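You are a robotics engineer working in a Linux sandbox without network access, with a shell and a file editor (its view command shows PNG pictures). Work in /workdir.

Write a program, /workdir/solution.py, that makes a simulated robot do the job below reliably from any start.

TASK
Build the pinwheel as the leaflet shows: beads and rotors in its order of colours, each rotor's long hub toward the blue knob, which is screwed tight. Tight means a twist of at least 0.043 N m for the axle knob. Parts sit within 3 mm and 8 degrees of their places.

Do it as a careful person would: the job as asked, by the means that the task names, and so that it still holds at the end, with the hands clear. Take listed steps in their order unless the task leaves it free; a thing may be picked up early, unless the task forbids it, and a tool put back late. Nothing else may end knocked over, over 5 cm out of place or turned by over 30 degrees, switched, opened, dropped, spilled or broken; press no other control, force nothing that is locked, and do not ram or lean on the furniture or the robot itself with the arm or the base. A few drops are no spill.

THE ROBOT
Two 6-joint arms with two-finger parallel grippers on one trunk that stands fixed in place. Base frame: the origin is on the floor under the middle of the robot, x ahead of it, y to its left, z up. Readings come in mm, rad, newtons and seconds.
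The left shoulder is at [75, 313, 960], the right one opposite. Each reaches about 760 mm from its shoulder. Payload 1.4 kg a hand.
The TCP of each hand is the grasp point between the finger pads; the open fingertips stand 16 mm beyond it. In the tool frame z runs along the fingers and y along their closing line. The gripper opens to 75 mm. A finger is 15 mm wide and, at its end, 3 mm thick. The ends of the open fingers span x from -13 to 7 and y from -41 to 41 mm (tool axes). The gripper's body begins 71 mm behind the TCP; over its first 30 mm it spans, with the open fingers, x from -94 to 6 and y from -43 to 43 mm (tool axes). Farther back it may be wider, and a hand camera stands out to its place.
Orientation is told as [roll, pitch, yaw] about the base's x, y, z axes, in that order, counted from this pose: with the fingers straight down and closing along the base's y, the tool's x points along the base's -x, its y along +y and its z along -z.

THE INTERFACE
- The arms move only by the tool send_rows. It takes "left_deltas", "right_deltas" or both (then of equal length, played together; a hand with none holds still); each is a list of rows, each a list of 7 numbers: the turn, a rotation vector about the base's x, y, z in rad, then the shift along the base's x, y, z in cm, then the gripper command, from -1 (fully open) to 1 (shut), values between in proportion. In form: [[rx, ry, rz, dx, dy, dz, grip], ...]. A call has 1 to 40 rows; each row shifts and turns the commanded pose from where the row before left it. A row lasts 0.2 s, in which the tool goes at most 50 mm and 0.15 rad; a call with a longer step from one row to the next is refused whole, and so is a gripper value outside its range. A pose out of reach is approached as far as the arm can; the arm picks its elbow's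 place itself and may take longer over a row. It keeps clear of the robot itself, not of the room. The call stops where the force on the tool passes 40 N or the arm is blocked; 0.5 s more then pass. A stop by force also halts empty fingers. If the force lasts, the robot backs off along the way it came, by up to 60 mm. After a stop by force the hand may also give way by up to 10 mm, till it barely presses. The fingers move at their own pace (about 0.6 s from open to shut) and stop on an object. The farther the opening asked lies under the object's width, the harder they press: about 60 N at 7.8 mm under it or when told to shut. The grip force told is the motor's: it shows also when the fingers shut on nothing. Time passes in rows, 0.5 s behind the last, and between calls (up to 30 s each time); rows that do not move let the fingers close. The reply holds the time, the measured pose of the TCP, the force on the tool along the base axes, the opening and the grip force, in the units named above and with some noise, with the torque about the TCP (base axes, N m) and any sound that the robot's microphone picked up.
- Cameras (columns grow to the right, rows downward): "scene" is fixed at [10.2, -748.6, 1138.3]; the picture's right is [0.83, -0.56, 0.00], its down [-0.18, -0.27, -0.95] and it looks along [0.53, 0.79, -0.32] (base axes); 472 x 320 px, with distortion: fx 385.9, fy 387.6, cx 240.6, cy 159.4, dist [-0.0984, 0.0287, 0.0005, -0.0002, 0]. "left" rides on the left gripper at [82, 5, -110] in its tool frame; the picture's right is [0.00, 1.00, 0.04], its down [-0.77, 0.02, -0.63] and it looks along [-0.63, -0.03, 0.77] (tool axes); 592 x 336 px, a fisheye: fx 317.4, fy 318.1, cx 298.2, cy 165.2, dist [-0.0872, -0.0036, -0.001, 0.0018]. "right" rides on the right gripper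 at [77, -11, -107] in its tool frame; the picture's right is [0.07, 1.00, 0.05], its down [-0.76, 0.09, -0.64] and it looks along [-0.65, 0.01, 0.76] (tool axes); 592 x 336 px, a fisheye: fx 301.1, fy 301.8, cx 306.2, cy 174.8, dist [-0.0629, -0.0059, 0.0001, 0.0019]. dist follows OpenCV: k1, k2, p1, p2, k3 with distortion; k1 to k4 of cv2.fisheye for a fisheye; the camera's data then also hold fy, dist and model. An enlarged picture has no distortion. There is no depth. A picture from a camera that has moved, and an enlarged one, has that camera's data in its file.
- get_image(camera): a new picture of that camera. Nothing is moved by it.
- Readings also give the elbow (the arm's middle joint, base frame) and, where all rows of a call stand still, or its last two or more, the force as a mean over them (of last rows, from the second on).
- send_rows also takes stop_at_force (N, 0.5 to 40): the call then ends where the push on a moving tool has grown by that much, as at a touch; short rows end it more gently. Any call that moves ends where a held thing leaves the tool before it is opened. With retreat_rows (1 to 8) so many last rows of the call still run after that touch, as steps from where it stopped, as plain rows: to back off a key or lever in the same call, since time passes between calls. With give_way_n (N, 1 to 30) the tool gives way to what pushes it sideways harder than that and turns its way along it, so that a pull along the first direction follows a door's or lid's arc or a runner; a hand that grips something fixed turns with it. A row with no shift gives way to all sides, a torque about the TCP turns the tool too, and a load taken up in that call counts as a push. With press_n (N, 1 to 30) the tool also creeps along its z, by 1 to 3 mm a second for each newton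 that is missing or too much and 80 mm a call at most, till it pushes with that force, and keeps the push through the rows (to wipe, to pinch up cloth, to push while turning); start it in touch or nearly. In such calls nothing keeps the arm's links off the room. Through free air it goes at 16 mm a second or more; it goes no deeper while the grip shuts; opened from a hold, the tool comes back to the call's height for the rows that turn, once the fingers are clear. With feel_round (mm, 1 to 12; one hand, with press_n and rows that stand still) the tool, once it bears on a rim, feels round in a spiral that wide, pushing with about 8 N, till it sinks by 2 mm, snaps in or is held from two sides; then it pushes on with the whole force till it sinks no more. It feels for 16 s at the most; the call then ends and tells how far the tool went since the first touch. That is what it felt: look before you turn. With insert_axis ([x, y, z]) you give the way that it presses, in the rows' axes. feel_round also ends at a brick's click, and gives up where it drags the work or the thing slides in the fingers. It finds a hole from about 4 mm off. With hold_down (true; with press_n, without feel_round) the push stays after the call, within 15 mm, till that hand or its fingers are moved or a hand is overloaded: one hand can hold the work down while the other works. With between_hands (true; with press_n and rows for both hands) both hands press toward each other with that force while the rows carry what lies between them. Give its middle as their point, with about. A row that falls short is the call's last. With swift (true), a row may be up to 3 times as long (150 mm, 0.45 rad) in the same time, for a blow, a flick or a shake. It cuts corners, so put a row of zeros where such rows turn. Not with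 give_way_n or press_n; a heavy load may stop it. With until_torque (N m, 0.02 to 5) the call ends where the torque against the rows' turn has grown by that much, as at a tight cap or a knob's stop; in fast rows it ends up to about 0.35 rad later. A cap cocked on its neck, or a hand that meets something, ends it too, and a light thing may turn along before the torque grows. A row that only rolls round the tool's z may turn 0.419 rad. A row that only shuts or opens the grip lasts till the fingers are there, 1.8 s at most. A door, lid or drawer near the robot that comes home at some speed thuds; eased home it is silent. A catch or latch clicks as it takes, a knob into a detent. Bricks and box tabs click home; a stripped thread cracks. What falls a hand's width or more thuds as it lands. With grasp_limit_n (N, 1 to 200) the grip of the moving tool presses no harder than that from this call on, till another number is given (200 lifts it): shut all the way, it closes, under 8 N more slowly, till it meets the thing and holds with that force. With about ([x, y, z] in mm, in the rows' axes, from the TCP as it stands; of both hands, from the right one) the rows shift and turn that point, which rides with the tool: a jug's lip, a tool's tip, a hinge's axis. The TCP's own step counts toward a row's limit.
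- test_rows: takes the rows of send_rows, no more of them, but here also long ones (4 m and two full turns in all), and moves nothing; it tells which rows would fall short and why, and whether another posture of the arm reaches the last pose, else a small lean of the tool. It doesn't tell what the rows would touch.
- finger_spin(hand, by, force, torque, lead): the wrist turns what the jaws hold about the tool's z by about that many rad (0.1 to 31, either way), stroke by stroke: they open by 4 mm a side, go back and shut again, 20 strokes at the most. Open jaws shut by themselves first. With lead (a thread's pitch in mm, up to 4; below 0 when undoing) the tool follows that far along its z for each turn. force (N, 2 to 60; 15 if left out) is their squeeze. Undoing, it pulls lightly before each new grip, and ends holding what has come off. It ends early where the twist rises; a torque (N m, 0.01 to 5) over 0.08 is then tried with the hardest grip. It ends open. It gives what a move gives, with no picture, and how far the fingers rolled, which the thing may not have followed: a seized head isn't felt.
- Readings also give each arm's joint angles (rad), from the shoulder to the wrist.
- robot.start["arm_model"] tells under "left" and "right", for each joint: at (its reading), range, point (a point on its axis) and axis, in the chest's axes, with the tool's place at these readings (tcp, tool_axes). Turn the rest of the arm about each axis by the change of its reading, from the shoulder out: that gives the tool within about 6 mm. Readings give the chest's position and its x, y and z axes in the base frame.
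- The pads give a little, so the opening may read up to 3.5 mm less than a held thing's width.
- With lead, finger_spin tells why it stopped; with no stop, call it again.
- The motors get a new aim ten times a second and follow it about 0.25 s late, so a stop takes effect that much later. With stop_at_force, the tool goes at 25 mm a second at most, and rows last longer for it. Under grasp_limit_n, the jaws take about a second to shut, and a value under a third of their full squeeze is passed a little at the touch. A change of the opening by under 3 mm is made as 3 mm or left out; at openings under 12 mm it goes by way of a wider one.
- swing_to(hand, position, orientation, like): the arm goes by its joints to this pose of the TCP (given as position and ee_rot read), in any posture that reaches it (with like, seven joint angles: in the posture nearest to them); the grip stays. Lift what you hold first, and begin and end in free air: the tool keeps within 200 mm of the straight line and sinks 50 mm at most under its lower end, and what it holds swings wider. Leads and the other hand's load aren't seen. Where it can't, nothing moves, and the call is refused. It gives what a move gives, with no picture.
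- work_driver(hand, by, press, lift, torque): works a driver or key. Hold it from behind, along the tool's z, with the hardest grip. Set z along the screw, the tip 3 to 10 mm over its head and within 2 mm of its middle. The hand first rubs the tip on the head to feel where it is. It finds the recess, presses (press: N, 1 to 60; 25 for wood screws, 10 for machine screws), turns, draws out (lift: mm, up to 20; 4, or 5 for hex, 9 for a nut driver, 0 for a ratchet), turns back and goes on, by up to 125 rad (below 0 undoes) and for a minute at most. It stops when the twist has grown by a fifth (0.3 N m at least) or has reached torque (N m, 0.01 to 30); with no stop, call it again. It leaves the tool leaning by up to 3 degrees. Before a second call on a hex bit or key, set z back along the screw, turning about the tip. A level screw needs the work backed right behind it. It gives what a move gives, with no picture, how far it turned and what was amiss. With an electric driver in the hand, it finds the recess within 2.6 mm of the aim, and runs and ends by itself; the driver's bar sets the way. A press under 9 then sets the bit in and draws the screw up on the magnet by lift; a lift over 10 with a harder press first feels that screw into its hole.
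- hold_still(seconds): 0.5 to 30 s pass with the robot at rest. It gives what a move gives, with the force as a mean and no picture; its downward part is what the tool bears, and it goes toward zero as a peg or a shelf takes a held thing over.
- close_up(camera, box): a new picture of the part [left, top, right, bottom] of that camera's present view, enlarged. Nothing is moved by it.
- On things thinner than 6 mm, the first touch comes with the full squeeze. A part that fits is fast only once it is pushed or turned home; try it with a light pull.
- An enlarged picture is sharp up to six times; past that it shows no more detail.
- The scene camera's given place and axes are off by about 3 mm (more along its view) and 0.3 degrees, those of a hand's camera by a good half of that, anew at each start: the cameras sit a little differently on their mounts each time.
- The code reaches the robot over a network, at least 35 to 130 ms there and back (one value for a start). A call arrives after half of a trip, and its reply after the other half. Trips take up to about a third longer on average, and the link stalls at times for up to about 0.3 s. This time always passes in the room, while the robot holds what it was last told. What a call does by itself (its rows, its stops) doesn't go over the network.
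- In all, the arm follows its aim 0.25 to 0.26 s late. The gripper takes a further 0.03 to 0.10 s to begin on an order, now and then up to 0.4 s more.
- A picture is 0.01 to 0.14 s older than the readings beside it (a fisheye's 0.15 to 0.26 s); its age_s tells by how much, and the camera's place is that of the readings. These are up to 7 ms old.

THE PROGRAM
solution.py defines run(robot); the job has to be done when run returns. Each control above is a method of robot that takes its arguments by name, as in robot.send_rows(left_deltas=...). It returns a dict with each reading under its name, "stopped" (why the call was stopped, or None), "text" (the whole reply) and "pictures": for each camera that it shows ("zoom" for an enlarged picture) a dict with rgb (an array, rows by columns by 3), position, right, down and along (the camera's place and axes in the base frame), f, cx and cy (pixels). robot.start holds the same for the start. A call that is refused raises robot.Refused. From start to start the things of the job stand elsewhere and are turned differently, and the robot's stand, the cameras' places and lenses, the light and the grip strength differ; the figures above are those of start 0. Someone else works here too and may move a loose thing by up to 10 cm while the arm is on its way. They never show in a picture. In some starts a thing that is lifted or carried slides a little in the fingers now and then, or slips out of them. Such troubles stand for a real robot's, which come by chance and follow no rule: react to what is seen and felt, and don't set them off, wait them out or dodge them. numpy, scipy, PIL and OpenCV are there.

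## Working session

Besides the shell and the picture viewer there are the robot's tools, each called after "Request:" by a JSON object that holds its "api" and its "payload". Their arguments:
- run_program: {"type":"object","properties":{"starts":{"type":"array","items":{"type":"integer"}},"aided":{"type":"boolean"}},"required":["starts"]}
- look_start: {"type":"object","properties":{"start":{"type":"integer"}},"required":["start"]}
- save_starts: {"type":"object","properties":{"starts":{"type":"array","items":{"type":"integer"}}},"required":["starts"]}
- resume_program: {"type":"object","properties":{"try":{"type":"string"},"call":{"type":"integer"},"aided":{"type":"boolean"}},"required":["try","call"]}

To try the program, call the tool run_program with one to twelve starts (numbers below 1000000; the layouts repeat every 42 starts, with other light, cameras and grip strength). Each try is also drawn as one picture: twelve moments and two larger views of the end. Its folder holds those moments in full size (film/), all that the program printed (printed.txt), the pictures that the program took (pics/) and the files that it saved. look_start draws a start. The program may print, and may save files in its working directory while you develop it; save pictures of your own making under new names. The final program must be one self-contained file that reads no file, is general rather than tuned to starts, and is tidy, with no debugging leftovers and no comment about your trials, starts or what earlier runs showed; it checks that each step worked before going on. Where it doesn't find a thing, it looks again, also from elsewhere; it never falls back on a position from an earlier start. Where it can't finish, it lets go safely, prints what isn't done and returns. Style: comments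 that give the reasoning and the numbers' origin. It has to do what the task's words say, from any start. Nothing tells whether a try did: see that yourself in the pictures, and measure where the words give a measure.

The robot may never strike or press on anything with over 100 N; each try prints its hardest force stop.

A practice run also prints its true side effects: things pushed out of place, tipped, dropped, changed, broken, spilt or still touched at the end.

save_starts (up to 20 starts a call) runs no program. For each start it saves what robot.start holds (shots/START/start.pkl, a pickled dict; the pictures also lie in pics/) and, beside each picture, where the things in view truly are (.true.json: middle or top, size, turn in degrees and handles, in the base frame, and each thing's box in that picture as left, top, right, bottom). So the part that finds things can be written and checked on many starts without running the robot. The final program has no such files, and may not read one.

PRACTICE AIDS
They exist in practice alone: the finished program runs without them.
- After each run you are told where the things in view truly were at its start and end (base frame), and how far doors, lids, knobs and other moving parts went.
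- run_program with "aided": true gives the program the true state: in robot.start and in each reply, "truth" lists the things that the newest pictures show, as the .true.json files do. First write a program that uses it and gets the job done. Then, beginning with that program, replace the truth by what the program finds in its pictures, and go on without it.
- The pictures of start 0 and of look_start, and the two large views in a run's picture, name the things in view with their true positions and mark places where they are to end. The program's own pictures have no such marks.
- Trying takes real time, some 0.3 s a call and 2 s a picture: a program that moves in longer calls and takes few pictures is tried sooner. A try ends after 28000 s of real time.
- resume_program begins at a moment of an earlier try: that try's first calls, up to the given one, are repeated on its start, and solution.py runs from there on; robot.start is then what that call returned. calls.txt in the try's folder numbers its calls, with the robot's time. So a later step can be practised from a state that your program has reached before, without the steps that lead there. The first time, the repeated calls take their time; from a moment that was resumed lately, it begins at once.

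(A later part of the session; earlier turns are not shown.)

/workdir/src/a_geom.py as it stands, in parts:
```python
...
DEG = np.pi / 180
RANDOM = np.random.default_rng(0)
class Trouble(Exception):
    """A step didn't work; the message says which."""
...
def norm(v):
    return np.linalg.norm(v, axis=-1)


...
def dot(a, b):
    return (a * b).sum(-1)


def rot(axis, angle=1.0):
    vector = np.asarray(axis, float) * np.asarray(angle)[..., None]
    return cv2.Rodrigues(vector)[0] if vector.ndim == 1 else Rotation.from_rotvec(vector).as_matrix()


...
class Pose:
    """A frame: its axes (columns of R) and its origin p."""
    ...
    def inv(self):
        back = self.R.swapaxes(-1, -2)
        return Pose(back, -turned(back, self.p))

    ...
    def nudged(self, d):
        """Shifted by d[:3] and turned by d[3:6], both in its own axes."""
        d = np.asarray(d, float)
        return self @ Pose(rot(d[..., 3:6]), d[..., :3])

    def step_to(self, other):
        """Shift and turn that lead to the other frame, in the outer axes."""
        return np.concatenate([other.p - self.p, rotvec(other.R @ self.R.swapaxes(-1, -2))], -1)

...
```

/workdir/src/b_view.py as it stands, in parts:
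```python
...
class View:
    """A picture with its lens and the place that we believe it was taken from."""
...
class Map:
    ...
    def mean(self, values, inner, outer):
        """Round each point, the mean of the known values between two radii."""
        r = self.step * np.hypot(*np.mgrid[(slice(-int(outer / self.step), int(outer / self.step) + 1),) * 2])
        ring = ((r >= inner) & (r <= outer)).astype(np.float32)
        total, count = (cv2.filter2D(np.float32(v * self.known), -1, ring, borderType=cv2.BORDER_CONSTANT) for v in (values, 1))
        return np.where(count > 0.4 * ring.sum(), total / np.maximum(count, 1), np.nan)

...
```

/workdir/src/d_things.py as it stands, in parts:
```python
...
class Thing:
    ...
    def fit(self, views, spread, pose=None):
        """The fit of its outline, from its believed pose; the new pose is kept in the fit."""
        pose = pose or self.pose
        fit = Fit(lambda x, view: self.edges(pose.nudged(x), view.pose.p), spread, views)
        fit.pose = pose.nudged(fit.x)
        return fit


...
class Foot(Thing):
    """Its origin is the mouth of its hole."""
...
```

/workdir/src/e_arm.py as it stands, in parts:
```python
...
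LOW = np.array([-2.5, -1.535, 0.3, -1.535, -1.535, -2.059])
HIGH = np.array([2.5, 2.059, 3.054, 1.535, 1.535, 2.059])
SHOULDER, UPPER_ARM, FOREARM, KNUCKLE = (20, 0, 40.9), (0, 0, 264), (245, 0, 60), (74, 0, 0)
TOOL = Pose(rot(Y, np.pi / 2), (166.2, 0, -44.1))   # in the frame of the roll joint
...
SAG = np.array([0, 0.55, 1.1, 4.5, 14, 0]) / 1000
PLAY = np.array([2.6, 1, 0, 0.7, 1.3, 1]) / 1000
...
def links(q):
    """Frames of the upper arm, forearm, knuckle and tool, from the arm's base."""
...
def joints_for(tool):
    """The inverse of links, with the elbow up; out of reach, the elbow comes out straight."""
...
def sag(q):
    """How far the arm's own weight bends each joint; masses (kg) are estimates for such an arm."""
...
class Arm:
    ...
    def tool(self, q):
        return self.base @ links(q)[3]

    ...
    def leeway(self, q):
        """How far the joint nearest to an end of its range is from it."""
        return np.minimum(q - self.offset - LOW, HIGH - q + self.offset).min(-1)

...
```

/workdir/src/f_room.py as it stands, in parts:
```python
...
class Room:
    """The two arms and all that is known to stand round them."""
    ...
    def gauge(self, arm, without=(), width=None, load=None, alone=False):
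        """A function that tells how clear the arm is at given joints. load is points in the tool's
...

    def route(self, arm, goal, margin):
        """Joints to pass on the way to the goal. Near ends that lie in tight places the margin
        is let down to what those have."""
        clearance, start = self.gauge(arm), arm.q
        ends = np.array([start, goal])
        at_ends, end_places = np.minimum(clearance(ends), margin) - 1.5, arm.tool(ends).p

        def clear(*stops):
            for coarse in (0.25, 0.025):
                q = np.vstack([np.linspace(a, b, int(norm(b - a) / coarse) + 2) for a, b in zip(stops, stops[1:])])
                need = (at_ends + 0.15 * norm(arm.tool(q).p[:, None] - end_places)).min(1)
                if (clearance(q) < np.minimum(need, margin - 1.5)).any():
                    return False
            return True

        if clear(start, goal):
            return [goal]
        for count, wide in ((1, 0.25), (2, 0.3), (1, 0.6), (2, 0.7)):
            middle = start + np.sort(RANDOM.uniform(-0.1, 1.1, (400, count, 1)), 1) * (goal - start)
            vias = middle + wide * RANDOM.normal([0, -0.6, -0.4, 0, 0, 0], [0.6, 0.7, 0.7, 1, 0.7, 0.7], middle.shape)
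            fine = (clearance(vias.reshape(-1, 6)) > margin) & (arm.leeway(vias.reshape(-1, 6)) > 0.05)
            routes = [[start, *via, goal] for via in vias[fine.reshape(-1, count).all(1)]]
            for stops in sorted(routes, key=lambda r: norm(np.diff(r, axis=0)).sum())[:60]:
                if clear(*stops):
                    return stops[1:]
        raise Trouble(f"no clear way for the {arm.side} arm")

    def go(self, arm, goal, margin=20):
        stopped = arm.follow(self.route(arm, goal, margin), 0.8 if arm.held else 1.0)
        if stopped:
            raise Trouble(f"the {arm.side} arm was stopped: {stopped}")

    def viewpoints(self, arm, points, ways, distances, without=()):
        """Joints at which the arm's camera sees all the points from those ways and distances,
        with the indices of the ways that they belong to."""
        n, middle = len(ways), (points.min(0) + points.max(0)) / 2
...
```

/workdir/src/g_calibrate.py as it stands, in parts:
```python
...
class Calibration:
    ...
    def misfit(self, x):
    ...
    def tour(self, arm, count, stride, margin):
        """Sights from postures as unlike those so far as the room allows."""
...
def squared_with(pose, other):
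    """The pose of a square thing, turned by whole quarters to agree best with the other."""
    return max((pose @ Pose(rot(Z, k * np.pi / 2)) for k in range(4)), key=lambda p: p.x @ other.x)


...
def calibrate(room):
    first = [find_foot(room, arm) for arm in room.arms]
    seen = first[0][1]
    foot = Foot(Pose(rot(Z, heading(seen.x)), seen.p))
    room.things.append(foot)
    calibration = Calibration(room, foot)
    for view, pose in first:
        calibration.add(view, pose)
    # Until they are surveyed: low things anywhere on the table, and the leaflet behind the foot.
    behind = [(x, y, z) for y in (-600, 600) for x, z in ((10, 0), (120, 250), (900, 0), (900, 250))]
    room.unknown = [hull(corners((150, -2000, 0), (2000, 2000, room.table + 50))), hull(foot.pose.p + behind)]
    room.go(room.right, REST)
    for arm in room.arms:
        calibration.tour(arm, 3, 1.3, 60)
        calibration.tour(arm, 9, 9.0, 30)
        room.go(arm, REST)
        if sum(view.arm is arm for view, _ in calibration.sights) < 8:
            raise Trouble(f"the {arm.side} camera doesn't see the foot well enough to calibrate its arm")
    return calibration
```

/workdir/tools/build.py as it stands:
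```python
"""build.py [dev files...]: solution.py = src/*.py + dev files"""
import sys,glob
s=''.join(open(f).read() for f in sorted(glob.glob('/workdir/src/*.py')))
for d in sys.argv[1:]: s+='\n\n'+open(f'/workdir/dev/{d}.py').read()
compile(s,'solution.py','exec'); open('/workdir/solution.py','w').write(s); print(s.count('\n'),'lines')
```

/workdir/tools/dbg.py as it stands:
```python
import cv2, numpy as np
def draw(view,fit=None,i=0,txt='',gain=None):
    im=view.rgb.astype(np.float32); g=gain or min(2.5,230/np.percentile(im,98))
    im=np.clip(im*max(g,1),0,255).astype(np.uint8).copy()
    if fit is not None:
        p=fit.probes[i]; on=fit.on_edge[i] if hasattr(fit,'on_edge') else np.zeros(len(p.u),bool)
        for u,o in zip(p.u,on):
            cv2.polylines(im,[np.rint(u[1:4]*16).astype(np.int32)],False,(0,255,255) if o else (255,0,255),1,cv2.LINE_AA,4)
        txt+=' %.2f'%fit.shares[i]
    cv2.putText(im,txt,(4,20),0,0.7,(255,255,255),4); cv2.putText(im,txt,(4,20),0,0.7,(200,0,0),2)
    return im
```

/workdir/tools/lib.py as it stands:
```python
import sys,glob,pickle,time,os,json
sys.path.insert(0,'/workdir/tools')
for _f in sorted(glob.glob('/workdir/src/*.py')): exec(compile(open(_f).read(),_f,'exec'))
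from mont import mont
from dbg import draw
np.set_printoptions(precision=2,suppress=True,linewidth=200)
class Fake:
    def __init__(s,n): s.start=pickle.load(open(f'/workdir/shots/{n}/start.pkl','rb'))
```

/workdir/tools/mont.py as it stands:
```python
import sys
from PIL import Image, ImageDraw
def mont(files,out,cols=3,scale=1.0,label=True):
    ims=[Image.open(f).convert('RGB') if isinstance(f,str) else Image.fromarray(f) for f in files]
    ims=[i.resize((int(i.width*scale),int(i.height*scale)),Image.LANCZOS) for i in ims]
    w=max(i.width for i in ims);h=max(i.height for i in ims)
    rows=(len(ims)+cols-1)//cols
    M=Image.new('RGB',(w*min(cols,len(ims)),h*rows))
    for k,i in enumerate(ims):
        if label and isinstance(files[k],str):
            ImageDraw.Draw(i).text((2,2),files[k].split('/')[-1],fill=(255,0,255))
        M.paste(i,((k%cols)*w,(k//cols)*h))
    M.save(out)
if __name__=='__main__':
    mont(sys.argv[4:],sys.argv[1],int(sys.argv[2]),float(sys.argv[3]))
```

```bash
cd /workdir && python3 - <<'E'
p='/workdir/src/f_room.py'; s=open(p).read()
a=s.index('    def route(self'); b=s.index('    def go(self')
s=s[:a]+'''    def route(self, arm, goal, margin):
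        """Joints to pass on the way to the goal: straight, or by one or two postures drawn at
        random. Near ends that lie in tight places the margin is let down to what those have."""
        clearance, start = self.gauge(arm), arm.q
        ends = np.array([start, goal])
        at_ends, end_places = clearance(ends), arm.tool(ends).p

        def clear(a, b):
            a, b = np.broadcast_arrays(a, b)
            left = np.arange(len(a))
            for shares in ([0.5], [0.1, 0.25, 0.75, 0.9], np.linspace(0.01, 0.99, int(norm(b - a).max() / 0.04) + 2)):
                if len(left):
                    q = (a[left, None] + np.reshape(shares, (-1, 1)) * (b - a)[left, None]).reshape(-1, 6)
                    need = (np.minimum(0.7 * at_ends, at_ends - 2) + 0.1 * norm(arm.tool(q).p[:, None] - end_places)).min(1)
                    left = left[(clearance(q) > np.minimum(need, 0.8 * margin)).reshape(len(left), -1).all(1)]
                    left = left if len(shares) == 1 else left[:30]
            return left

        if len(clear([start], [goal])):
            return [goal]
        for wide in (0.2, 0.4, 0.7, 0.3, 0.7):
            vias = start + np.clip(RANDOM.uniform(-0.3, 1.3, (400, 1)), 0, 1) * (goal - start)
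            vias += wide * RANDOM.normal([0, -0.6, -0.4, 0, 0, 0], [0.6, 0.7, 0.7, 1, 0.7, 0.7], vias.shape)
            vias = vias[(clearance(vias) > margin) & (arm.leeway(vias) > 0.05)]
            vias = vias[np.argsort(norm(vias - start) + norm(vias - goal))]
            if not len(vias):
                continue
            out, back = vias[clear(start, vias)], vias[clear(vias, goal)]
            pairs = sorted(itertools.product(out, back), key=lambda two: norm(np.diff([start, *two, goal], axis=0)).sum())
            good = clear(*np.swapaxes(pairs, 0, 1)) if pairs else []
            if len(good):
                return [*pairs[good[0]], goal]
        raise Trouble(f"no clear way for the {arm.side} arm")

'''+s[b:]
open(p,'w').write(s)
p='/workdir/src/g_calibrate.py'; s=open(p).read()
s=s.replace("calibration.tour(arm, 3, 1.3, 60)","calibration.tour(arm, 3, 1.3, 45)")
open(p,'w').write(s)
E
python3 tools/build.py hooks aid e1
```

```text
1155 lines
```

Request:
{"api": "run_program", "payload": {"starts": [1,3], "aided": true}}

```text
start 1: the program ran to its end; ended at 280 s after 130 calls; force stops 0; side effects: none; picture: runs/010_start1/film.png
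truly, at the start (base frame, mm): pinwheel foot middle [411.0, -30.0, 757.0], turned -44.0 degrees; square stick middle [382.0, 133.0, 757.0], turned 93.0 degrees; axle block middle [382.0, 176.0, 762.0], turned -76.0 degrees; pinwheel rotor middle [527.0, -226.0, 760.0], turned 8.0 degrees; large bead middle [407.0, 261.0, 761.0], turned -143.0 degrees; pinwheel rotor middle [446.0, -392.0, 760.0], turned -55.0 degrees; large bead middle [283.0, 374.0, 756.0], turned 47.0 degrees; pinwheel rotor middle [361.0, -264.0, 760.0], turned -94.0 degrees; large bead middle [277.0, 292.0, 761.0], turned 120.0 degrees; axle spacer middle [209.0, 195.0, 746.0], turned 92.0 degrees; axle spacer middle [350.0, 224.0, 751.0], turned 178.0 degrees; axle knob middle [514.0, -351.0, 754.0], turned -178.0 degrees; stick parts tray middle [369.0, 200.0, 752.0], turned -76.0 degrees; rotor tray middle [486.0, -308.0, 749.0], turned -79.0 degrees; pinwheel leaflet middle [713.0, 53.0, 874.0], turned -73.0 degrees
truly, at the end (base frame, mm): pinwheel foot middle [411.0, -30.0, 757.0], turned -44.0 degrees; square stick middle [382.0, 133.0, 757.0], turned 93.0 degrees; axle block middle [382.0, 176.0, 762.0], turned -76.0 degrees; pinwheel rotor middle [527.0, -226.0, 760.0], turned 8.0 degrees; large bead middle [407.0, 261.0, 761.0], turned -143.0 degrees; pinwheel rotor middle [423.0, -344.0, 760.0], turned -54.0 degrees; large bead middle [283.0, 374.0, 756.0], turned 47.0 degrees; pinwheel rotor middle [361.0, -264.0, 760.0], turned -94.0 degrees; large bead middle [277.0, 292.0, 761.0], turned 120.0 degrees; axle spacer middle [209.0, 195.0, 746.0], turned 92.0 degrees; axle spacer middle [350.0, 224.0, 751.0], turned 178.0 degrees; axle knob middle [514.0, -351.0, 754.0],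 turned -178.0 degrees; stick parts tray middle [369.0, 200.0, 752.0], turned -76.0 degrees; rotor tray middle [486.0, -308.0, 749.0], turned -79.0 degrees
 0.9 -3.9] [ 0.9  0.9 -0.6]
[ 48  105] cal right [ 17. -23. 153.   1.  35.  47.] [-8.5  1.8 -4.6] [ 0.6  1.9 -0. ]
[ 50  109] cal right [ 27. -24. 140.  15.   9. 105.] [-3.2  0.1 -0.4] [-0.3  0.6 -0.3]
[ 52  113] cal right [ -2.  20. 142.  -8.  68. 113.] [ 2.6 -3.3  1.1] [0.2 0.  0.4]
[ 57  130] cal right [  69.   40.   73.   83.  -46. -107.] [-2.6 -0.  -1.1] [-0.6  0.3  0.5]
[ 58  138] cal n 25 rms [4.8 3.1 2.3 1.8 3.5 4.6] max 10.6 scale 1.0245 foot [403.7 -26.3 776.8]
[ 58  138] L [13.1  1.7 -3.4] [ 12.1 -21.9  13.9] [ 1.   0.4 -5.7] [ -2.8  -1.5  -2.1   8.6   1.9  78.5 -29.4  18.6]
[ 58  138] R [-11.7  -2.1   3.7] [-16.5  -0.2  11.6] [-0.2 -2.6  0.8] [ -2.1   2.    1.9  -8.5 -15.9 -20.4  15.2 -13.1]
[ 72  157] [{'name': 'pinwheel leaflet', 'centre': [713.0, 53.0, 874.0], 'size': [420.0, 193.0, 265.0], 'yaw': -73.0, 'tilt': 0, 'foot_top_z': [742.0, 1007.0]}]
[ 74  161] wooden stick [ 2.3  3.2 -3.2] [-0.3 -0.9 -1.1] 0.71 dist 207
[ 76  165] wooden stick [ 2.6 -2.9 -3.4] [-0.4 -1.6  0.1] 0.96 dist 120
[ 78  170] brown block [-1.1 -2.3 -0.8] [-0.5  0.3 -1.7] 0.73 dist 193
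[ 82  175] brown block [-0.4 -1.7 -2.2] [ 0.9 -0.1 -0. ] 0.79 dist 212
[ 86  179] orange rotor [ 2.  -1.2 -0.1] [-0.3 -1.2 -0. ] 0.7 dist 215
[ 88  184] orange rotor [ 2.1 -3.   0.8] [-0.7  0.6  0. ] 0.8 dist 219
[ 90  188] wooden bead [ 3.4 -1.3 -0.2] [-0.1 -0.7  0. ] 0.59 dist 190
[ 92  193] wooden bead [ 3.6 -3.5 -2. ] [ 0.5 -0.7 -0. ] 0.65 dist 175
[ 94  198] white rotor [-0.6 -7.5  3.1] [-0.3  0.6 -0. ] 0.63 dist 219
[ 96  202] white rotor [ 7.5 -1.4  2.6] [ 0.1 -0.1 -0. ] 0.59 dist 200
[ 98  208] wooden bead [ 5.9 -0.3  3.1] [-0.1 -1.   0. ] 0.62 dist 176
[100  211] wooden bead [ 5.  -1.4  0.9] [ 0.8 -0.8 -0. ] 0.56 dist 183
[102  216] green rotor [ 0.5 -4.9 -2.5] [-0.1  0.6  0. ] 0.61 dist 182
[104  220] green rotor [ 4.  -1.5 -1.7] [-1.4  0.3 -0. ] 0.65 dist 185
[106  224] wooden bead [2.2 0.6 1.5] [-0.1 -0.7 -0. ] 0.72 dist 171
[108  227] wooden bead [ 2.1 -0.5  0.7] [ 1.  -0.4 -0. ] 0.63 dist 170
[108  227] no place from which the left camera has a view
[108  227] no place from which the left camera has a view
[108  227] no place from which the left camera has a view
[110  231] yellow spacer [ 5.5 -4.1 -1.2] [-0.2 -1.3  0. ] 0.85 dist 154
[112  236] blue knob [ 1.4 -0.5  5.7] [ 1.3  0.3 -0. ] 0.63 dist 178
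[114  242] blue knob [ 3.1 -4.2  4.9] [-0.5 -1.   0. ] 0.66 dist 156
[124  266] no place from which the left camera has a view
[130  280] real 267.69263911247253 34.128980605

start 3: the program ran to its end; ended at 96 s after 45 calls; force stops 0; side effects: none; picture: runs/010_start3/film.png
truly, at the start (base frame, mm): pinwheel foot middle [527.0, -79.0, 762.0], turned -138.0 degrees; square stick middle [484.0, 90.0, 765.0], turned -75.0 degrees; axle block middle [452.0, 151.0, 768.0], turned -109.0 degrees; pinwheel rotor middle [591.0, -259.0, 764.0], turned -129.0 degrees; large bead middle [580.0, 345.0, 761.0], turned 14.0 degrees; pinwheel rotor middle [509.0, -399.0, 764.0], turned -56.0 degrees; large bead middle [445.0, 261.0, 766.0], turned 139.0 degrees; pinwheel rotor middle [451.0, -252.0, 764.0], turned 21.0 degrees; large bead middle [359.0, 352.0, 761.0], turned 72.0 degrees; axle spacer middle [336.0, 220.0, 756.0], turned -6.0 degrees; axle spacer middle [369.0, 117.0, 756.0], turned 68.0 degrees; axle knob middle [594.0, -391.0, 758.0], turned -38.0 degrees; stick parts tray middle [452.0, 178.0, 757.0], turned -70.0 degrees; rotor tray middle [555.0, -328.0, 754.0], turned -80.0 degrees
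truly, at the end (base frame, mm): pinwheel foot middle [527.0, -79.0, 762.0], turned -138.0 degrees; square stick middle [484.0, 90.0, 765.0], turned -75.0 degrees; axle block middle [452.0, 151.0, 768.0], turned -109.0 degrees; pinwheel rotor middle [591.0, -259.0, 764.0], turned -129.0 degrees; large bead middle [580.0, 345.0, 761.0], turned 14.0 degrees; pinwheel rotor middle [509.0, -399.0, 764.0], turned -56.0 degrees; large bead middle [445.0, 261.0, 766.0], turned 139.0 degrees; pinwheel rotor middle [451.0, -252.0, 764.0], turned 21.0 degrees; large bead middle [359.0, 352.0, 761.0], turned 72.0 degrees; axle spacer middle [336.0, 220.0, 756.0], turned -6.0 degrees; axle spacer middle [369.0, 117.0, 756.0], turned 68.0 degrees; axle knob middle [594.0, -391.0, 758.0], turned -38.0 degrees; rotor tray middle [555.0, -328.0, 754.0], turned -80.0 degrees; stick parts tray middle [452.0, 178.0, 757.0], turned -70.0 degrees
[  6    6] cal left [-35.   5.  80.  86.  -0.   0.] [0. 0. 0.] [-1.2  1.3  0. ]
[  6    6] cal right [35.  5. 80. 86. -0.  0.] [-4.2 15.4  4.1] [0.7 0.1 0.4]
[  9   14] cal left [-22.  27.  99.  40. -29.  -6.] [ 0.4 -3.6  4.9] [-0.3 -0.3  0.1]
[ 11   17] cal left [-31.  20.  96.  37. -15. -37.] [-0.1  1.6  0.2] [-0.   0.3  0.8]
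[ 13   21] cal left [-43.  21.  94.  29.  27.  19.] [-2.3 -1.6 -3.4] [-0.1 -0.3 -0.7]
[ 19   31] cal left [-64.  29.  94.  11.  35. 105.] [-4.7  4.6 -2.6] [-0.   0.3  0.8]
[ 21   35] cal left [-37.  34.  82.  41.  -5.  86.] [ 3.8 -2.5 -0.3] [-0.5  0.1  0.1]
[ 23   40] cal left [-70.  56.  61.  54.  59. 103.] [-1.2 -2.4  0.2] [-0.5 -0.5 -0.6]
[ 26   52] cal left [-30.  49.  58.  60. -19. -96.] [-3.6 -3.1 -0.3] [-0.4  0.5  0.4]
[ 28   55] cal left [ -10.   39.   90.   25.  -65. -103.] [-1.8 -1.9  5.3] [-0.4 -0.4 -0.8]
[ 30   59] cal left [-30.  12. 137. -16. -25. -88.] [ 0.2 -0.5  1.4] [ 0.1 -0.5 -0.2]
[ 32   63] cal left [ -60.   35.   79.   27.   38. -113.] [-2.   1.9 -0.9] [0.  0.2 0.7]
[ 35   72] cal right [ 42.   6. 116.  38. -22.   5.] [-0.4 -2.   1.8] [-0.1 -0.7 -0.5]
[ 37   77] cal right [  7.  20. 112.  28.  27.  39.] [  0.1 -10.1  -5. ] [-0.5 -0.1 -0.4]
[ 39   82] cal right [  4.   9. 108.  46.  33. -54.] [-1.6 -7.8 -4.8] [-1.  -0.2  0.8]
[ 41   87] cal right [ 28.  14. 125.  -9.  -4. -63.] [ 1.9 -0.8 -0.9] [-0.  -0.4  0.4]
[ 43   90] cal right [   4.   -7.  155.  -29.   25. -114.] [-8.7  2.7 -4. ] [-0.4  0.3  1.5]
[ 45   95] cal right [  33.    4.  109.   48.  -19. -113.] [-4.4 -3.3 -2.7] [-0.7  1.  -0.1]
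Traceback (most recent call last):
  File "solution.py", line 1124, in run
    c = calibrate(room); cal_report(c); foot = c.foot
  File "solution.py", line 1019, in calibrate
    calibration.tour(arm, 9, 9.0, 30)
    ~~~~~~~~~~~~~~~~^^^^^^^^^^^^^^^^^
  File "solution.py", line 968, in tour
    self.room.go(arm, stops.pop(int(norm(stops - arm.q).argmin())), margin)
    ~~~~~~~~~~~~^^^^^^^^^^^^^^^^^^^^^^^^^^^^^^^^^^^^^^^^^^^^^^^^^^^^^^^^^^^
  File "solution.py", line 845, in go
    stopped = arm.follow(self.route(arm, goal, margin), 0.8 if arm.held else 1.0)
                         ~~~~~~~~~~^^^^^^^^^^^^^^^^^^^
  File "solution.py", line 842, in route
    raise Trouble(f"no clear way for the {arm.side} arm")
<run_path>.Trouble: no clear way for the right arm
[ 45   95] real 94.79624080657959 13.881475227
```

```bash
cd /workdir && ls runs/010_start1/pics | head -12; cat runs/010_start1/pics/003_zoom.json | head -c 600; cat >> tools/lib.py <<'E'
from PIL import Image
def load(run,start=None):
    d=f'/workdir/runs/{run}'; L=pickle.load(open(d+'/log.pkl','rb')); V=[]
    R=Fake(0); R.start=L['start'] if 'start' in L else Fake(int(run.split('start')[1])).start
    room=Room(R); Thing.scale=L['scale']; room.table=L['table']
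    for a in room.arms:
        x=L['arms'][a.side]; a.base=Pose(*x[:2]); a.mount=Pose(*x[2:4]); a.offset=x[4]
    for e in L['views']:
        f=glob.glob(d+'/pics/%03d_*.png'%e['n'])
        if not f: continue
        j=json.load(open(f[0][:-3]+'json')); j['rgb']=np.array(Image.open(f[0]).convert('RGB')); v=View(j)
        v.__dict__.update(e); v.pose=Pose(e['R'],e['p']); v.arm=getattr(room,e['side']); V.append(v)
    return room,V,L
E
cat > /tmp/t.py <<'E'
exec(open('/workdir/tools/lib.py').read())
for run in sys.argv[1:]:
    room,V,L=load(run)
    S=[v for v in V if v.fits.get('brown foot',(0,0,0))[2]>0.72]
    foot=Foot(Pose(*L['things'][0][1:])); c=Calibration(room,foot); Thing.scale=1
    for v in S:
        f=Foot(Pose(*v.fits['brown foot'][:2])).fit([v],[4,4,8,.01,.01,.01]); f=Foot(f.pose).fit([v],[4,4,8,.02,.02,.02])
        c.sights.append((v,v.pose.inv()@squared_with(f.pose,foot.pose))); v.f_=f
    t=time.time(); r=least_squares(lambda x:np.r_[c.misfit(x).ravel(),x],c.x); m=c.misfit(r.x); x=r.x*c.PRIOR
    print(time.time()-t,r.nfev,m.std(0),Thing.scale,foot.pose.p)
    print('L', x[:3], x[3:6] * 1e3, x[6:9], x[9:17] * 1e3); print('R', x[17:20], x[20:23] * 1e3, x[23:26], x[26:34] * 1e3)
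    for v,mm in zip([v for a in room.arms for v in S if v.arm is a],m): print(v.n,v.side,(v.read/DEG).round(),v.slack.round(),round(v.f_.share,2),mm.round(1))
E
python3 /tmp/t.py 010_start1
```

```text
000_left.json
000_left.png
000_right.json
000_right.png
000_scene.json
000_scene.png
002_left.json
002_left.png
003_zoom.json
003_zoom.png
006_right.json
006_right.png
{"position": [210.1, 196.2, 1154.5], "right": [0.6679, 0.7401, 0.0787], "down": [0.5127, -0.5341, 0.6722], "along": [0.5396, -0.4086, -0.7362], "f": 1299.1, "cx": 466.4, "cy": 331.8, "age_s": 0.235}0.5854959487915039 9 [5.67 9.69 7.1  3.52 6.23 6.49] 1.0775710949076445 [410.64 -24.46 774.75]
L [ 16.94  13.72 -17.7 ] [ 35.82 -67.57  16.14] [  3.57  10.92 -24.16] [ -5.03  16.21   7.87  10.41 -50.59 145.45 -85.53 -11.98]
R [-17.22 -13.77  17.72] [-35.23  40.5   23.51] [  1.28  -1.17 -13.11] [ -6.69  -2.07  -3.47   1.53 -69.81 -14.75  13.11 -16.31]
3 left [-35.   5.  80.  86.  -0.   0.] [-1. -1. -1.  1. -1.  1.] 0.96 [ -2.9  11.8 -10.3  -2.6   6.6  -4.1]
11 left [-24.   6. 118.  32. -19.  19.] [ 1. -1.  1. -1. -1.  1.] 0.25 [  0.2 -25.4  18.6  -1.4   5.9   1.4]
13 left [-64.  28.  76.  81.  15.  59.] [-1.  1. -1.  1.  1.  1.] 0.0 [-9.   2.3  3.3  4.4  0.7 -7.7]
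21 left [-74.  26. 111.  21.  52.  17.] [-1.  1. -1. -1.  1. -1.] 0.34 [ 11.3   1.3  -3.7  -5.2 -12.5   4.2]
23 left [-51. -13. 133.  28.  14. -35.] [ 1. -1.  1.  1. -1. -1.] 0.0 [ 1.9  4.8  1.4  3.1  2.8 -5.9]
31 left [ -10.   -7.  146.   12.  -47. -114.] [ 1. -1.  1. -1. -1. -1.] 0.0 [-2.5  2.6 -5.3  9.2  4.  12.6]
6 right [35.  5. 80. 86. -0. -0.] [ 1. -1. -1.  1. -1. -1.] 1.0 [ 5.2  5.8 -6.9  0.1  5.5 -8.2]
36 right [43.  8. 98. 67. -9. 59.] [ 1.  1. -1.  1. -1.  1.] 0.0 [-1.4  5.8  2.5  1.1 -8.   2.3]
38 right [ 36.  17.  85.  58. -10. -55.] [-1.  1. -1. -1. -1. -1.] 0.0 [ 5.9 -7.9  4.1 -1.2  3.1 -3.6]
42 right [  2.  -2. 146. -14.  51. -92.] [-1. -1.  1. -1.  1.  1.] 0.0 [-3.3  0.2 -1.8  1.2  6.1 -3.7]
48 right [ 17. -23. 153.   1.  35.  47.] [-1. -1.  1. -1.  1.  1.] 0.0 [ 2.3  7.4 -0.9  2.4 -7.6  2.9]
50 right [ 27. -24. 140.  15.   9. 105.] [ 1. -1. -1.  1. -1.  1.] 0.27 [ -9.  -11.    5.1   1.4  -2.7  10.4]
```

```bash
cd /workdir && ls runs/010_start1/pics | grep png | head -24 | tr '\n' ' '; head -14 runs/010_start1/calls.txt | cut -c1-150
```

```text
000_left.png 000_right.png 000_scene.png 002_left.png 003_zoom.png 006_right.png 007_zoom.png 011_zoom.png 013_zoom.png 016_zoom.png 018_zoom.png 021_zoom.png 023_zoom.png 026_zoom.png 028_zoom.png 031_zoom.png 033_zoom.png 036_zoom.png 038_zoom.png 042_zoom.png 045_zoom.png 048_zoom.png 050_zoom.png 053_zoom.png 1 2.6 s send_rows
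2 2.6 s get_image
3 2.8 s close_up
4 5.8 s send_rows
5 5.8 s get_image
6 6.0 s close_up
7 9.9 s send_rows
8 13.3 s send_rows
9 13.4 s close_up
10 18.2 s send_rows
11 18.3 s close_up
12 23.2 s send_rows
13 23.2 s close_up
14 27.2 s send_rows
```

```bash
cd /workdir && python3 - <<'E'
p='/workdir/tools/lib.py'; s=open(p).read()
s=s.replace('''    for e in L['views']:
        f=glob.glob(d+'/pics/%03d_*.png'%e['n'])
        if not f: continue
''','''    F=sorted([f for f in glob.glob(d+'/pics/*.png') if '/000_' not in f],key=lambda f:int(os.path.basename(f).split('_')[0]))
    if len(F)!=len(L['views']): print('pictures',len(F),'views',len(L['views']))
    for e,f in zip(L['views'],F[-len(L['views']):]):
        f=[f]
''')
open(p,'w').write(s)
E
python3 /tmp/t.py 010_start1
```

```text
0.37348008155822754 6 [4.5  3.13 2.35 1.99 3.58 4.35] 1.0255776039043367 [403.91 -25.46 775.94]
L [11.84  0.9  -3.61] [ 11.58 -21.51  17.27] [ 1.13  0.28 -5.94] [ -2.21  -0.96  -1.82   9.11   2.48  77.23 -27.81  22.43]
R [-11.84  -0.93   3.61] [-15.32  -2.33  11.03] [ 0.43 -2.2   0.13] [ -2.25   2.08   1.22  -1.7  -14.67 -26.47  14.37 -16.16]
3 left [-35.   5.  80.  86.  -0.   0.] [-1. -1. -1.  1. -1.  1.] 0.96 [-1.3  2.   1.8  0.8  0.3  2.7]
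9 left [-56.  22.  87.  62.  18. -54.] [-1.  1.  1. -1.  1. -1.] 0.98 [-4.9  4.8  4.8 -2.2  3.4 -4.5]
11 left [-24.   6. 118.  32. -19.  19.] [ 1. -1.  1. -1. -1.  1.] 0.91 [ 0.4 -1.1  0.1  0.6 -1.4  3.2]
13 left [-64.  28.  76.  81.  15.  59.] [-1.  1. -1.  1.  1.  1.] 1.0 [-3.5 -3.5 -1.6  3.9 -5.9  3.6]
15 left [-64.  30. 106.  26.  37. 111.] [-1.  1.  1. -1.  1.  1.] 0.98 [ 2.2 -1.2 -0.5  0.7 -0.6  0.5]
17 left [-47. -12. 154. -18.   9. 113.] [ 1. -1.  1. -1. -1.  1.] 0.99 [ 5.5 -2.2 -2.1  1.4  3.   4.7]
19 left [-14.  -6. 135.  33. -23. 112.] [ 1.  1. -1.  1. -1. -1.] 0.88 [-7.1  4.8  2.6 -4.6 -1.6 -6.3]
21 left [-74.  26. 111.  21.  52.  17.] [-1.  1. -1. -1.  1. -1.] 1.0 [ 3.6  0.9 -0.   3.   7.5 -4.9]
23 left [-51. -13. 133.  28.  14. -35.] [ 1. -1.  1.  1. -1. -1.] 0.98 [-2.6 -2.1 -2.   1.7  1.3 -6.2]
25 left [-53.  -1. 150. -32.  13. -88.] [-1.  1.  1. -1. -1. -1.] 0.98 [ 6.4  2.1  2.4 -1.5  0.9 -2.8]
27 left [ -69.   16.  114.   25.   28. -111.] [-1.  1. -1.  1.  1. -1.] 0.99 [ 8.7 -1.6 -1.  -1.7  4.6  5.5]
29 left [ -35.   33.   66.   82.  -22. -105.] [ 1.  1. -1.  1. -1.  1.] 0.94 [ 1.8 -4.7 -1.6  0.4  3.8  2.1]
31 left [ -10.   -7.  146.   12.  -47. -114.] [ 1. -1.  1. -1. -1. -1.] 0.98 [-9.6  1.4 -2.  -0.5 -4.3  3.8]
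6 right [35.  5. 80. 86. -0. -0.] [ 1. -1. -1.  1. -1. -1.] 0.97 [ 1.3  3.7  1.8 -0.5  0.  -3.3]
34 right [ 28.   4. 127.  40.  13.   7.] [ 1.  1.  1. -1.  1.  1.] 0.97 [ 2.2  3.1  4.6 -2.1 -0.6 -0.4]
36 right [43.  8. 98. 67. -9. 59.] [ 1.  1. -1.  1. -1.  1.] 0.99 [-7.7  3.   2.  -1.9 -7.8  3.1]
38 right [ 36.  17.  85.  58. -10. -55.] [-1.  1. -1. -1. -1. -1.] 1.0 [-2.2 -4.7  0.7  1.   3.3 -6.4]
40 right [  16.   -2.  114.   62.   12. -111.] [-1. -1.  1.  1.  1. -1.] 0.96 [ 2.3  0.   3.1  0.8  5.2 -2.4]
42 right [  2.  -2. 146. -14.  51. -92.] [-1. -1.  1. -1.  1.  1.] 0.88 [-5.4 -2.9 -0.9  0.2  2.1 -4.4]
44 right [  62.    7.  139.   -0.  -39. -101.] [ 1.  1. -1.  1. -1. -1.] 0.98 [ 1.8 -0.7 -3.4  3.4  2.   2.4]
46 right [ 51. -16. 146.   9. -28. -22.] [-1. -1.  1.  1.  1.  1.] 0.97 [ 5.   1.3  0.   1.6 -2.1  8.3]
48 right [ 17. -23. 153.   1.  35.  47.] [-1. -1.  1. -1.  1.  1.] 1.0 [ 1.6 -7.6 -4.7  2.2 -4.5  8.2]
50 right [ 27. -24. 140.  15.   9. 105.] [ 1. -1. -1.  1. -1.  1.] 1.0 [-1.2 -0.2 -1.  -2.8 -1.6  0.4]
52 right [ -2.  20. 142.  -8.  68. 113.] [-1.  1.  1. -1.  1.  1.] 0.98 [ 3.4  2.  -2.6  1.   0.2 -1. ]
57 right [  69.   40.   73.   83.  -46. -107.] [ 1.  1. -1.  1. -1. -1.] 0.86 [-1.2  3.5  0.6  0.7  4.5 -3.4]
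```

```bash
cd /workdir && cat > /tmp/t2.py <<'E'
exec(open('/workdir/tools/lib.py').read())
q=RANDOM.uniform(LOW*.5+.2,HIGH*.8,(5,6)); print(np.abs(joints_for(links(q)[3])-q).max(1))
import types
for s in '056':
    st,D=pickle.load(open(f'/workdir/v/cal{s}.pkl','rb')); R=Fake(0); R.start=st; room=Room(R)
    t=[t for t in st['truth'] if t['name']=='pinwheel foot'][0]
    foot=Foot(Pose(rot(Z*t['yaw']*DEG),[*t['centre'][:2],t['foot_top_z'][1]])); c=Calibration(room,foot)
    for d in D:
        if d['cam']=='scene' or d['share']<0.8: continue
        a=getattr(room,d['cam']); v=types.SimpleNamespace(arm=a,slack=np.zeros(6),read=joints_for(a.stand.inv()@Pose(*d['told'])@a.told_mount.inv()))
        c.sights.append((v,Pose(*d['seen'])))
    r=least_squares(lambda x:np.r_[c.misfit(x).ravel(),x],c.x,loss='soft_l1'); m=c.misfit(r.x); x=r.x*c.PRIOR
    print(np.median(np.abs(m),0)*1.5,Thing.scale,foot.pose.p,t['centre'])
    print('L', x[:3], x[3:6] * 1e3, x[6:9], x[9:17] * 1e3); print('R', x[17:20], x[20:23] * 1e3, x[23:26], x[26:34] * 1e3)
    print((np.percentile([v.read for v,_ in c.sights],[5,25,50,75,95],axis=0)/DEG).round())
E
python3 /tmp/t2.py; cat tools/cal4.py
```

```text
[0. 0. 0. 0. 0.]
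[2.03 3.23 0.94 0.63 0.85 1.06] 1.0113359109665603 [575.87  -6.46 776.69] [577.0, -6.0, 760.0]
L [ 2.72  2.57 -1.57] [  3.9  -15.89   9.51] [-0.69  0.71 -3.33] [ -1.84   1.65   2.25   8.41  -7.07  19.47 -33.95  -6.97]
R [-2.67 -2.56  1.56] [ -4.1  -13.52  -2.33] [ 0.66 -1.08 -2.52] [ -4.35  -0.35  -0.79  -1.47   6.31 -19.28  19.07   3.04]
[[-49.  20.  33.  14. -54. -93.]
 [-29.  27.  37.  25. -30. -63.]
 [ -1.  42.  73.  45.  -2.   3.]
 [ 31.  54.  99.  78.  33.  60.]
 [ 48.  63. 114.  83.  54.  96.]]
[1.35 2.   1.08 0.58 0.59 1.05] 1.007973006398814 [496.45  76.81 764.65] [485.0, 85.0, 751.0]
L [-5.42  0.19  1.95] [ 7.75 -8.08 -1.82] [ 0.81 -1.62 -0.37] [  1.04   0.17  -0.9    0.33  -0.64 -88.54 -32.83 -24.16]
R [ 4.78  0.02 -1.93] [-3.22 -8.2  -9.1 ] [ 0.83 -0.35 -1.67] [ -3.2    0.18  -0.87  -1.65  -4.58  -9.05 -17.65 -30.41]
[[-35.  -2.  51. -16. -42. -90.]
 [-16.   4.  68.  20. -17. -66.]
 [ 19.  17. 108.  35. -11.  -5.]
 [ 38.  38. 122.  58.   7.  59.]
 [ 58.  46. 139.  69.  48.  87.]]
[1.41 2.53 1.26 0.56 0.72 1.34] 1.0054578306040463 [ 550.69 -161.18  761.7 ] [553.0, -158.0, 747.0]
L [ 9.95  6.   -1.62] [  5.55 -10.9    6.38] [-0.79 -2.37  1.13] [  -0.97    0.14    0.32    4.87   -1.46   65.99  -44.06 -116.85]
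R [-9.7  -5.84  1.64] [  0.16 -14.99  12.75] [ 0.61 -0.38 -1.69] [ -1.86   1.31   0.75   2.65  10.97 -55.91 -26.23  34.62]
[[-51.   0.  38.  -4. -53. -94.]
 [-35.  15.  67.  13. -24. -77.]
 [-18.  31.  97.  34. -18. -59.]
 [ 16.  46. 107.  54.  -3.  43.]
 [ 43.  56. 138.  68.  33.  99.]]
exec(open('/workdir/tools/cal2.py').read().split("if __name__")[0])
np.set_printoptions(precision=1)
for s,h in[('6','left'),('5','left')]:
        st,k,M,F,O,D=load(s,h)
        print(s,h)
        for o in O:
            if np.abs(o['dq']).max()<0.08: continue
            p,R=k.fk(o['q']); T=Pose(R,p); Tt=F@Pose(o['seen'].R,o['seen'].p*1.005).inv()@M.inv(); d=T.step_to(Tt)
            print(o['read']['time_s'],p.round(),(o['q']/DEG).round(),d[:3],np.linalg.norm(d[:3]).round(1),d[3:]/DEG)
```

```bash
cd /workdir && cat > tools/sel.py <<'E'
exec(open('/workdir/tools/lib.py').read())
def datasets():
    out=[]
    for s in '056':
        st,D=pickle.load(open(f'/workdir/v/cal{s}.pkl','rb')); R=Fake(0); R.start=st; room=Room(R)
        t=[t for t in st['truth'] if t['name']=='pinwheel foot'][0]; F=Pose(rot(Z*t['yaw']*DEG),[*t['centre'][:2],t['foot_top_z'][1]])
        for a in room.arms:
            O=[];prev=a.read
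            for d in D:
                if d['cam']!=a.side: continue
                q=joints_for(a.stand.inv()@Pose(*d['told'])@a.told_mount.inv())
                if d['share']>0.8 and np.abs(q-prev).max()>0.1: O.append((q,np.tanh((q-prev)/0.01),*d['seen']))
                prev=q
            out.append((s+a.side[0],a,F,*[np.array(x) for x in zip(*O)]))
    return out
NAMES=['geo%d%s'%(j+1,k) for j in range(6) for k in('x','y','z','rx','ry','rz')]+['%s%d'%(k,j+1) for k in('gain','sin','cos','sin2','cos2','grav','sgn','play') for j in range(6)]+['bend1','bendx','bendy']
def model(a,x,q,sl):
    e=x[18:]; geo=e[:36].reshape(6,6)*[1,1,1,1e-3,1e-3,1e-3]; c=e[36:84].reshape(8,6)/1e3; g=sag(q)/np.where(SAG>0,SAG,1)
    t=links(q)[3]; g[:,5]=dot(np.cross(t.x*5,-9.81e-3*.6*Z),t.z)
    qq=q+np.r_[0,x[12:17]]/1e3+sag(q)-PLAY*sl+c[0]*q+c[1]*np.sin(q)+c[2]*np.cos(q)+c[3]*np.sin(2*q)+c[4]*np.cos(2*q)+c[5]*g+c[6]*np.tanh(g/[1,.5,.5,.1,.1,.01])+c[7]*sl
    u=links(q)[0]; M=u.y*g[:,1:2]
    P=a.stand.nudged(np.r_[x[:3],x[3:6]/1e3])@Pose(rot(M*(e[84]+np.array([e[85],e[86],0]))/1e3))
    for j,(ax,off,z) in enumerate(((Z,(0,0,0),0),(Y,SHOULDER,0),(Y,UPPER_ARM,np.pi/2),(Y,FOREARM,0),(Z,KNUCKLE,0),(X,(0,0,0),0))):
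        P=P@Pose(p=off).nudged(geo[j])@Pose(rot(ax,qq[:,j]-z))
    return P@TOOL@a.told_mount.nudged(np.r_[x[6:9],x[9:12]/1e3])
PR=np.r_[10,10,5,15,15,20,2,2,2,5,5,5,50,50,50,50,50,3,np.tile([3,3,3,20,20,20],6),np.full(51,30.)]
def res(d,x):
    _,a,F,q,sl,R,p=d; s=model(a,x,q,sl).inv()@F
    return Pose(s.R,s.p/(1+x[17]/100)).step_to(Pose(R,p))/[.5,.5,.5,.002,.002,.002]
def jac(d,x,idx):
    r=res(d,x).ravel(); return r,np.array([(res(d,x+0.01*np.eye(len(x))[i]).ravel()-r)/0.01 for i in idx]).T
def base(d):
    x=np.zeros(len(PR)); idx=list(range(18))
    for _ in range(3):
        r,J=jac(d,x,idx); x[idx]-=np.linalg.solve(J.T@J+np.diag(PR[idx]**-2.),J.T@r+x[idx]/PR[idx]**2)
    return x
if __name__=='__main__':
  for d in datasets():
    x=base(d); idx=list(range(18)); r,J=jac(d,x,range(len(x)))
    def sol(idx):
        s=np.linalg.solve(J[:,idx].T@J[:,idx]+np.diag(PR[idx]**-2.),J[:,idx].T@r+x[idx]/PR[idx]**2); return np.sqrt(np.mean((r-J[:,idx]@s)**2)),-s
    txt='%s n=%d %.2f'%(d[0],len(d[3]),sol(idx)[0])
    for _ in range(7):
        i=min((i for i in range(18,len(x)) if i not in idx),key=lambda i:sol(idx+[i])[0]); idx.append(i); e,s=sol(idx); txt+=' | %s=%.1f %.2f'%(NAMES[i-18],s[-1],e)
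    print(txt)
E
python3 tools/sel.py
```

```text
0l n=25 0.77 | cos1=4.2 0.75 | play3=0.4 0.73 | geo4rz=-1.1 0.72 | sin3=-2.9 0.71 | cos23=-12.2 0.66 | bendx=-0.2 0.65 | play1=-0.2 0.65
0r n=26 0.78 | sgn5=1.8 0.74 | sin5=5.0 0.71 | sin22=4.1 0.67 | geo2rx=1.6 0.66 | geo4rz=-0.9 0.65 | bend1=-0.2 0.64 | play4=0.2 0.64
5l n=18 0.86 | sgn5=2.6 0.74 | play2=0.5 0.72 | play3=-0.4 0.70 | grav3=-0.7 0.67 | geo2rx=-3.4 0.64 | geo4rz=2.1 0.60 | cos26=-1.0 0.58
5r n=26 0.82 | play1=0.6 0.78 | sgn5=1.8 0.73 | grav5=-12.4 0.70 | sin21=2.3 0.68 | cos2=-3.4 0.67 | geo3rz=2.6 0.66 | bendy=-0.3 0.65
6l n=21 2.22 | geo3rz=18.1 1.95 | geo2rx=-12.9 1.80 | geo5rx=4.9 1.74 | sin22=-9.4 1.68 | sin25=-3.6 1.65 | grav5=-28.1 1.61 | sin5=-21.3 1.56
6r n=25 0.71 | sgn4=1.5 0.65 | cos25=1.6 0.62 | geo3rx=-1.8 0.59 | play2=0.5 0.56 | geo2x=-1.5 0.55 | geo6y=0.5 0.54 | play1=0.2 0.53
```

```bash
cd /workdir && cat > /tmp/t3.py <<'E'
exec(open('/workdir/tools/lib.py').read())
room,V,L=load('010_start1')
import os
names=sorted(glob.glob('runs/010_start1/f*.jpg'))
names=[n for n in names if 'Foot' not in n]
mont([np.array(Image.open(n)) for n in names[:7]+names[9:11]+names[12:13]+names[-3:]]+[draw(v) for v in V if v.tag in('tip','cube')][1:3],'v/a.png',5,0.66)
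E
python3 /tmp/t3.py
```

```text
(no output)
```

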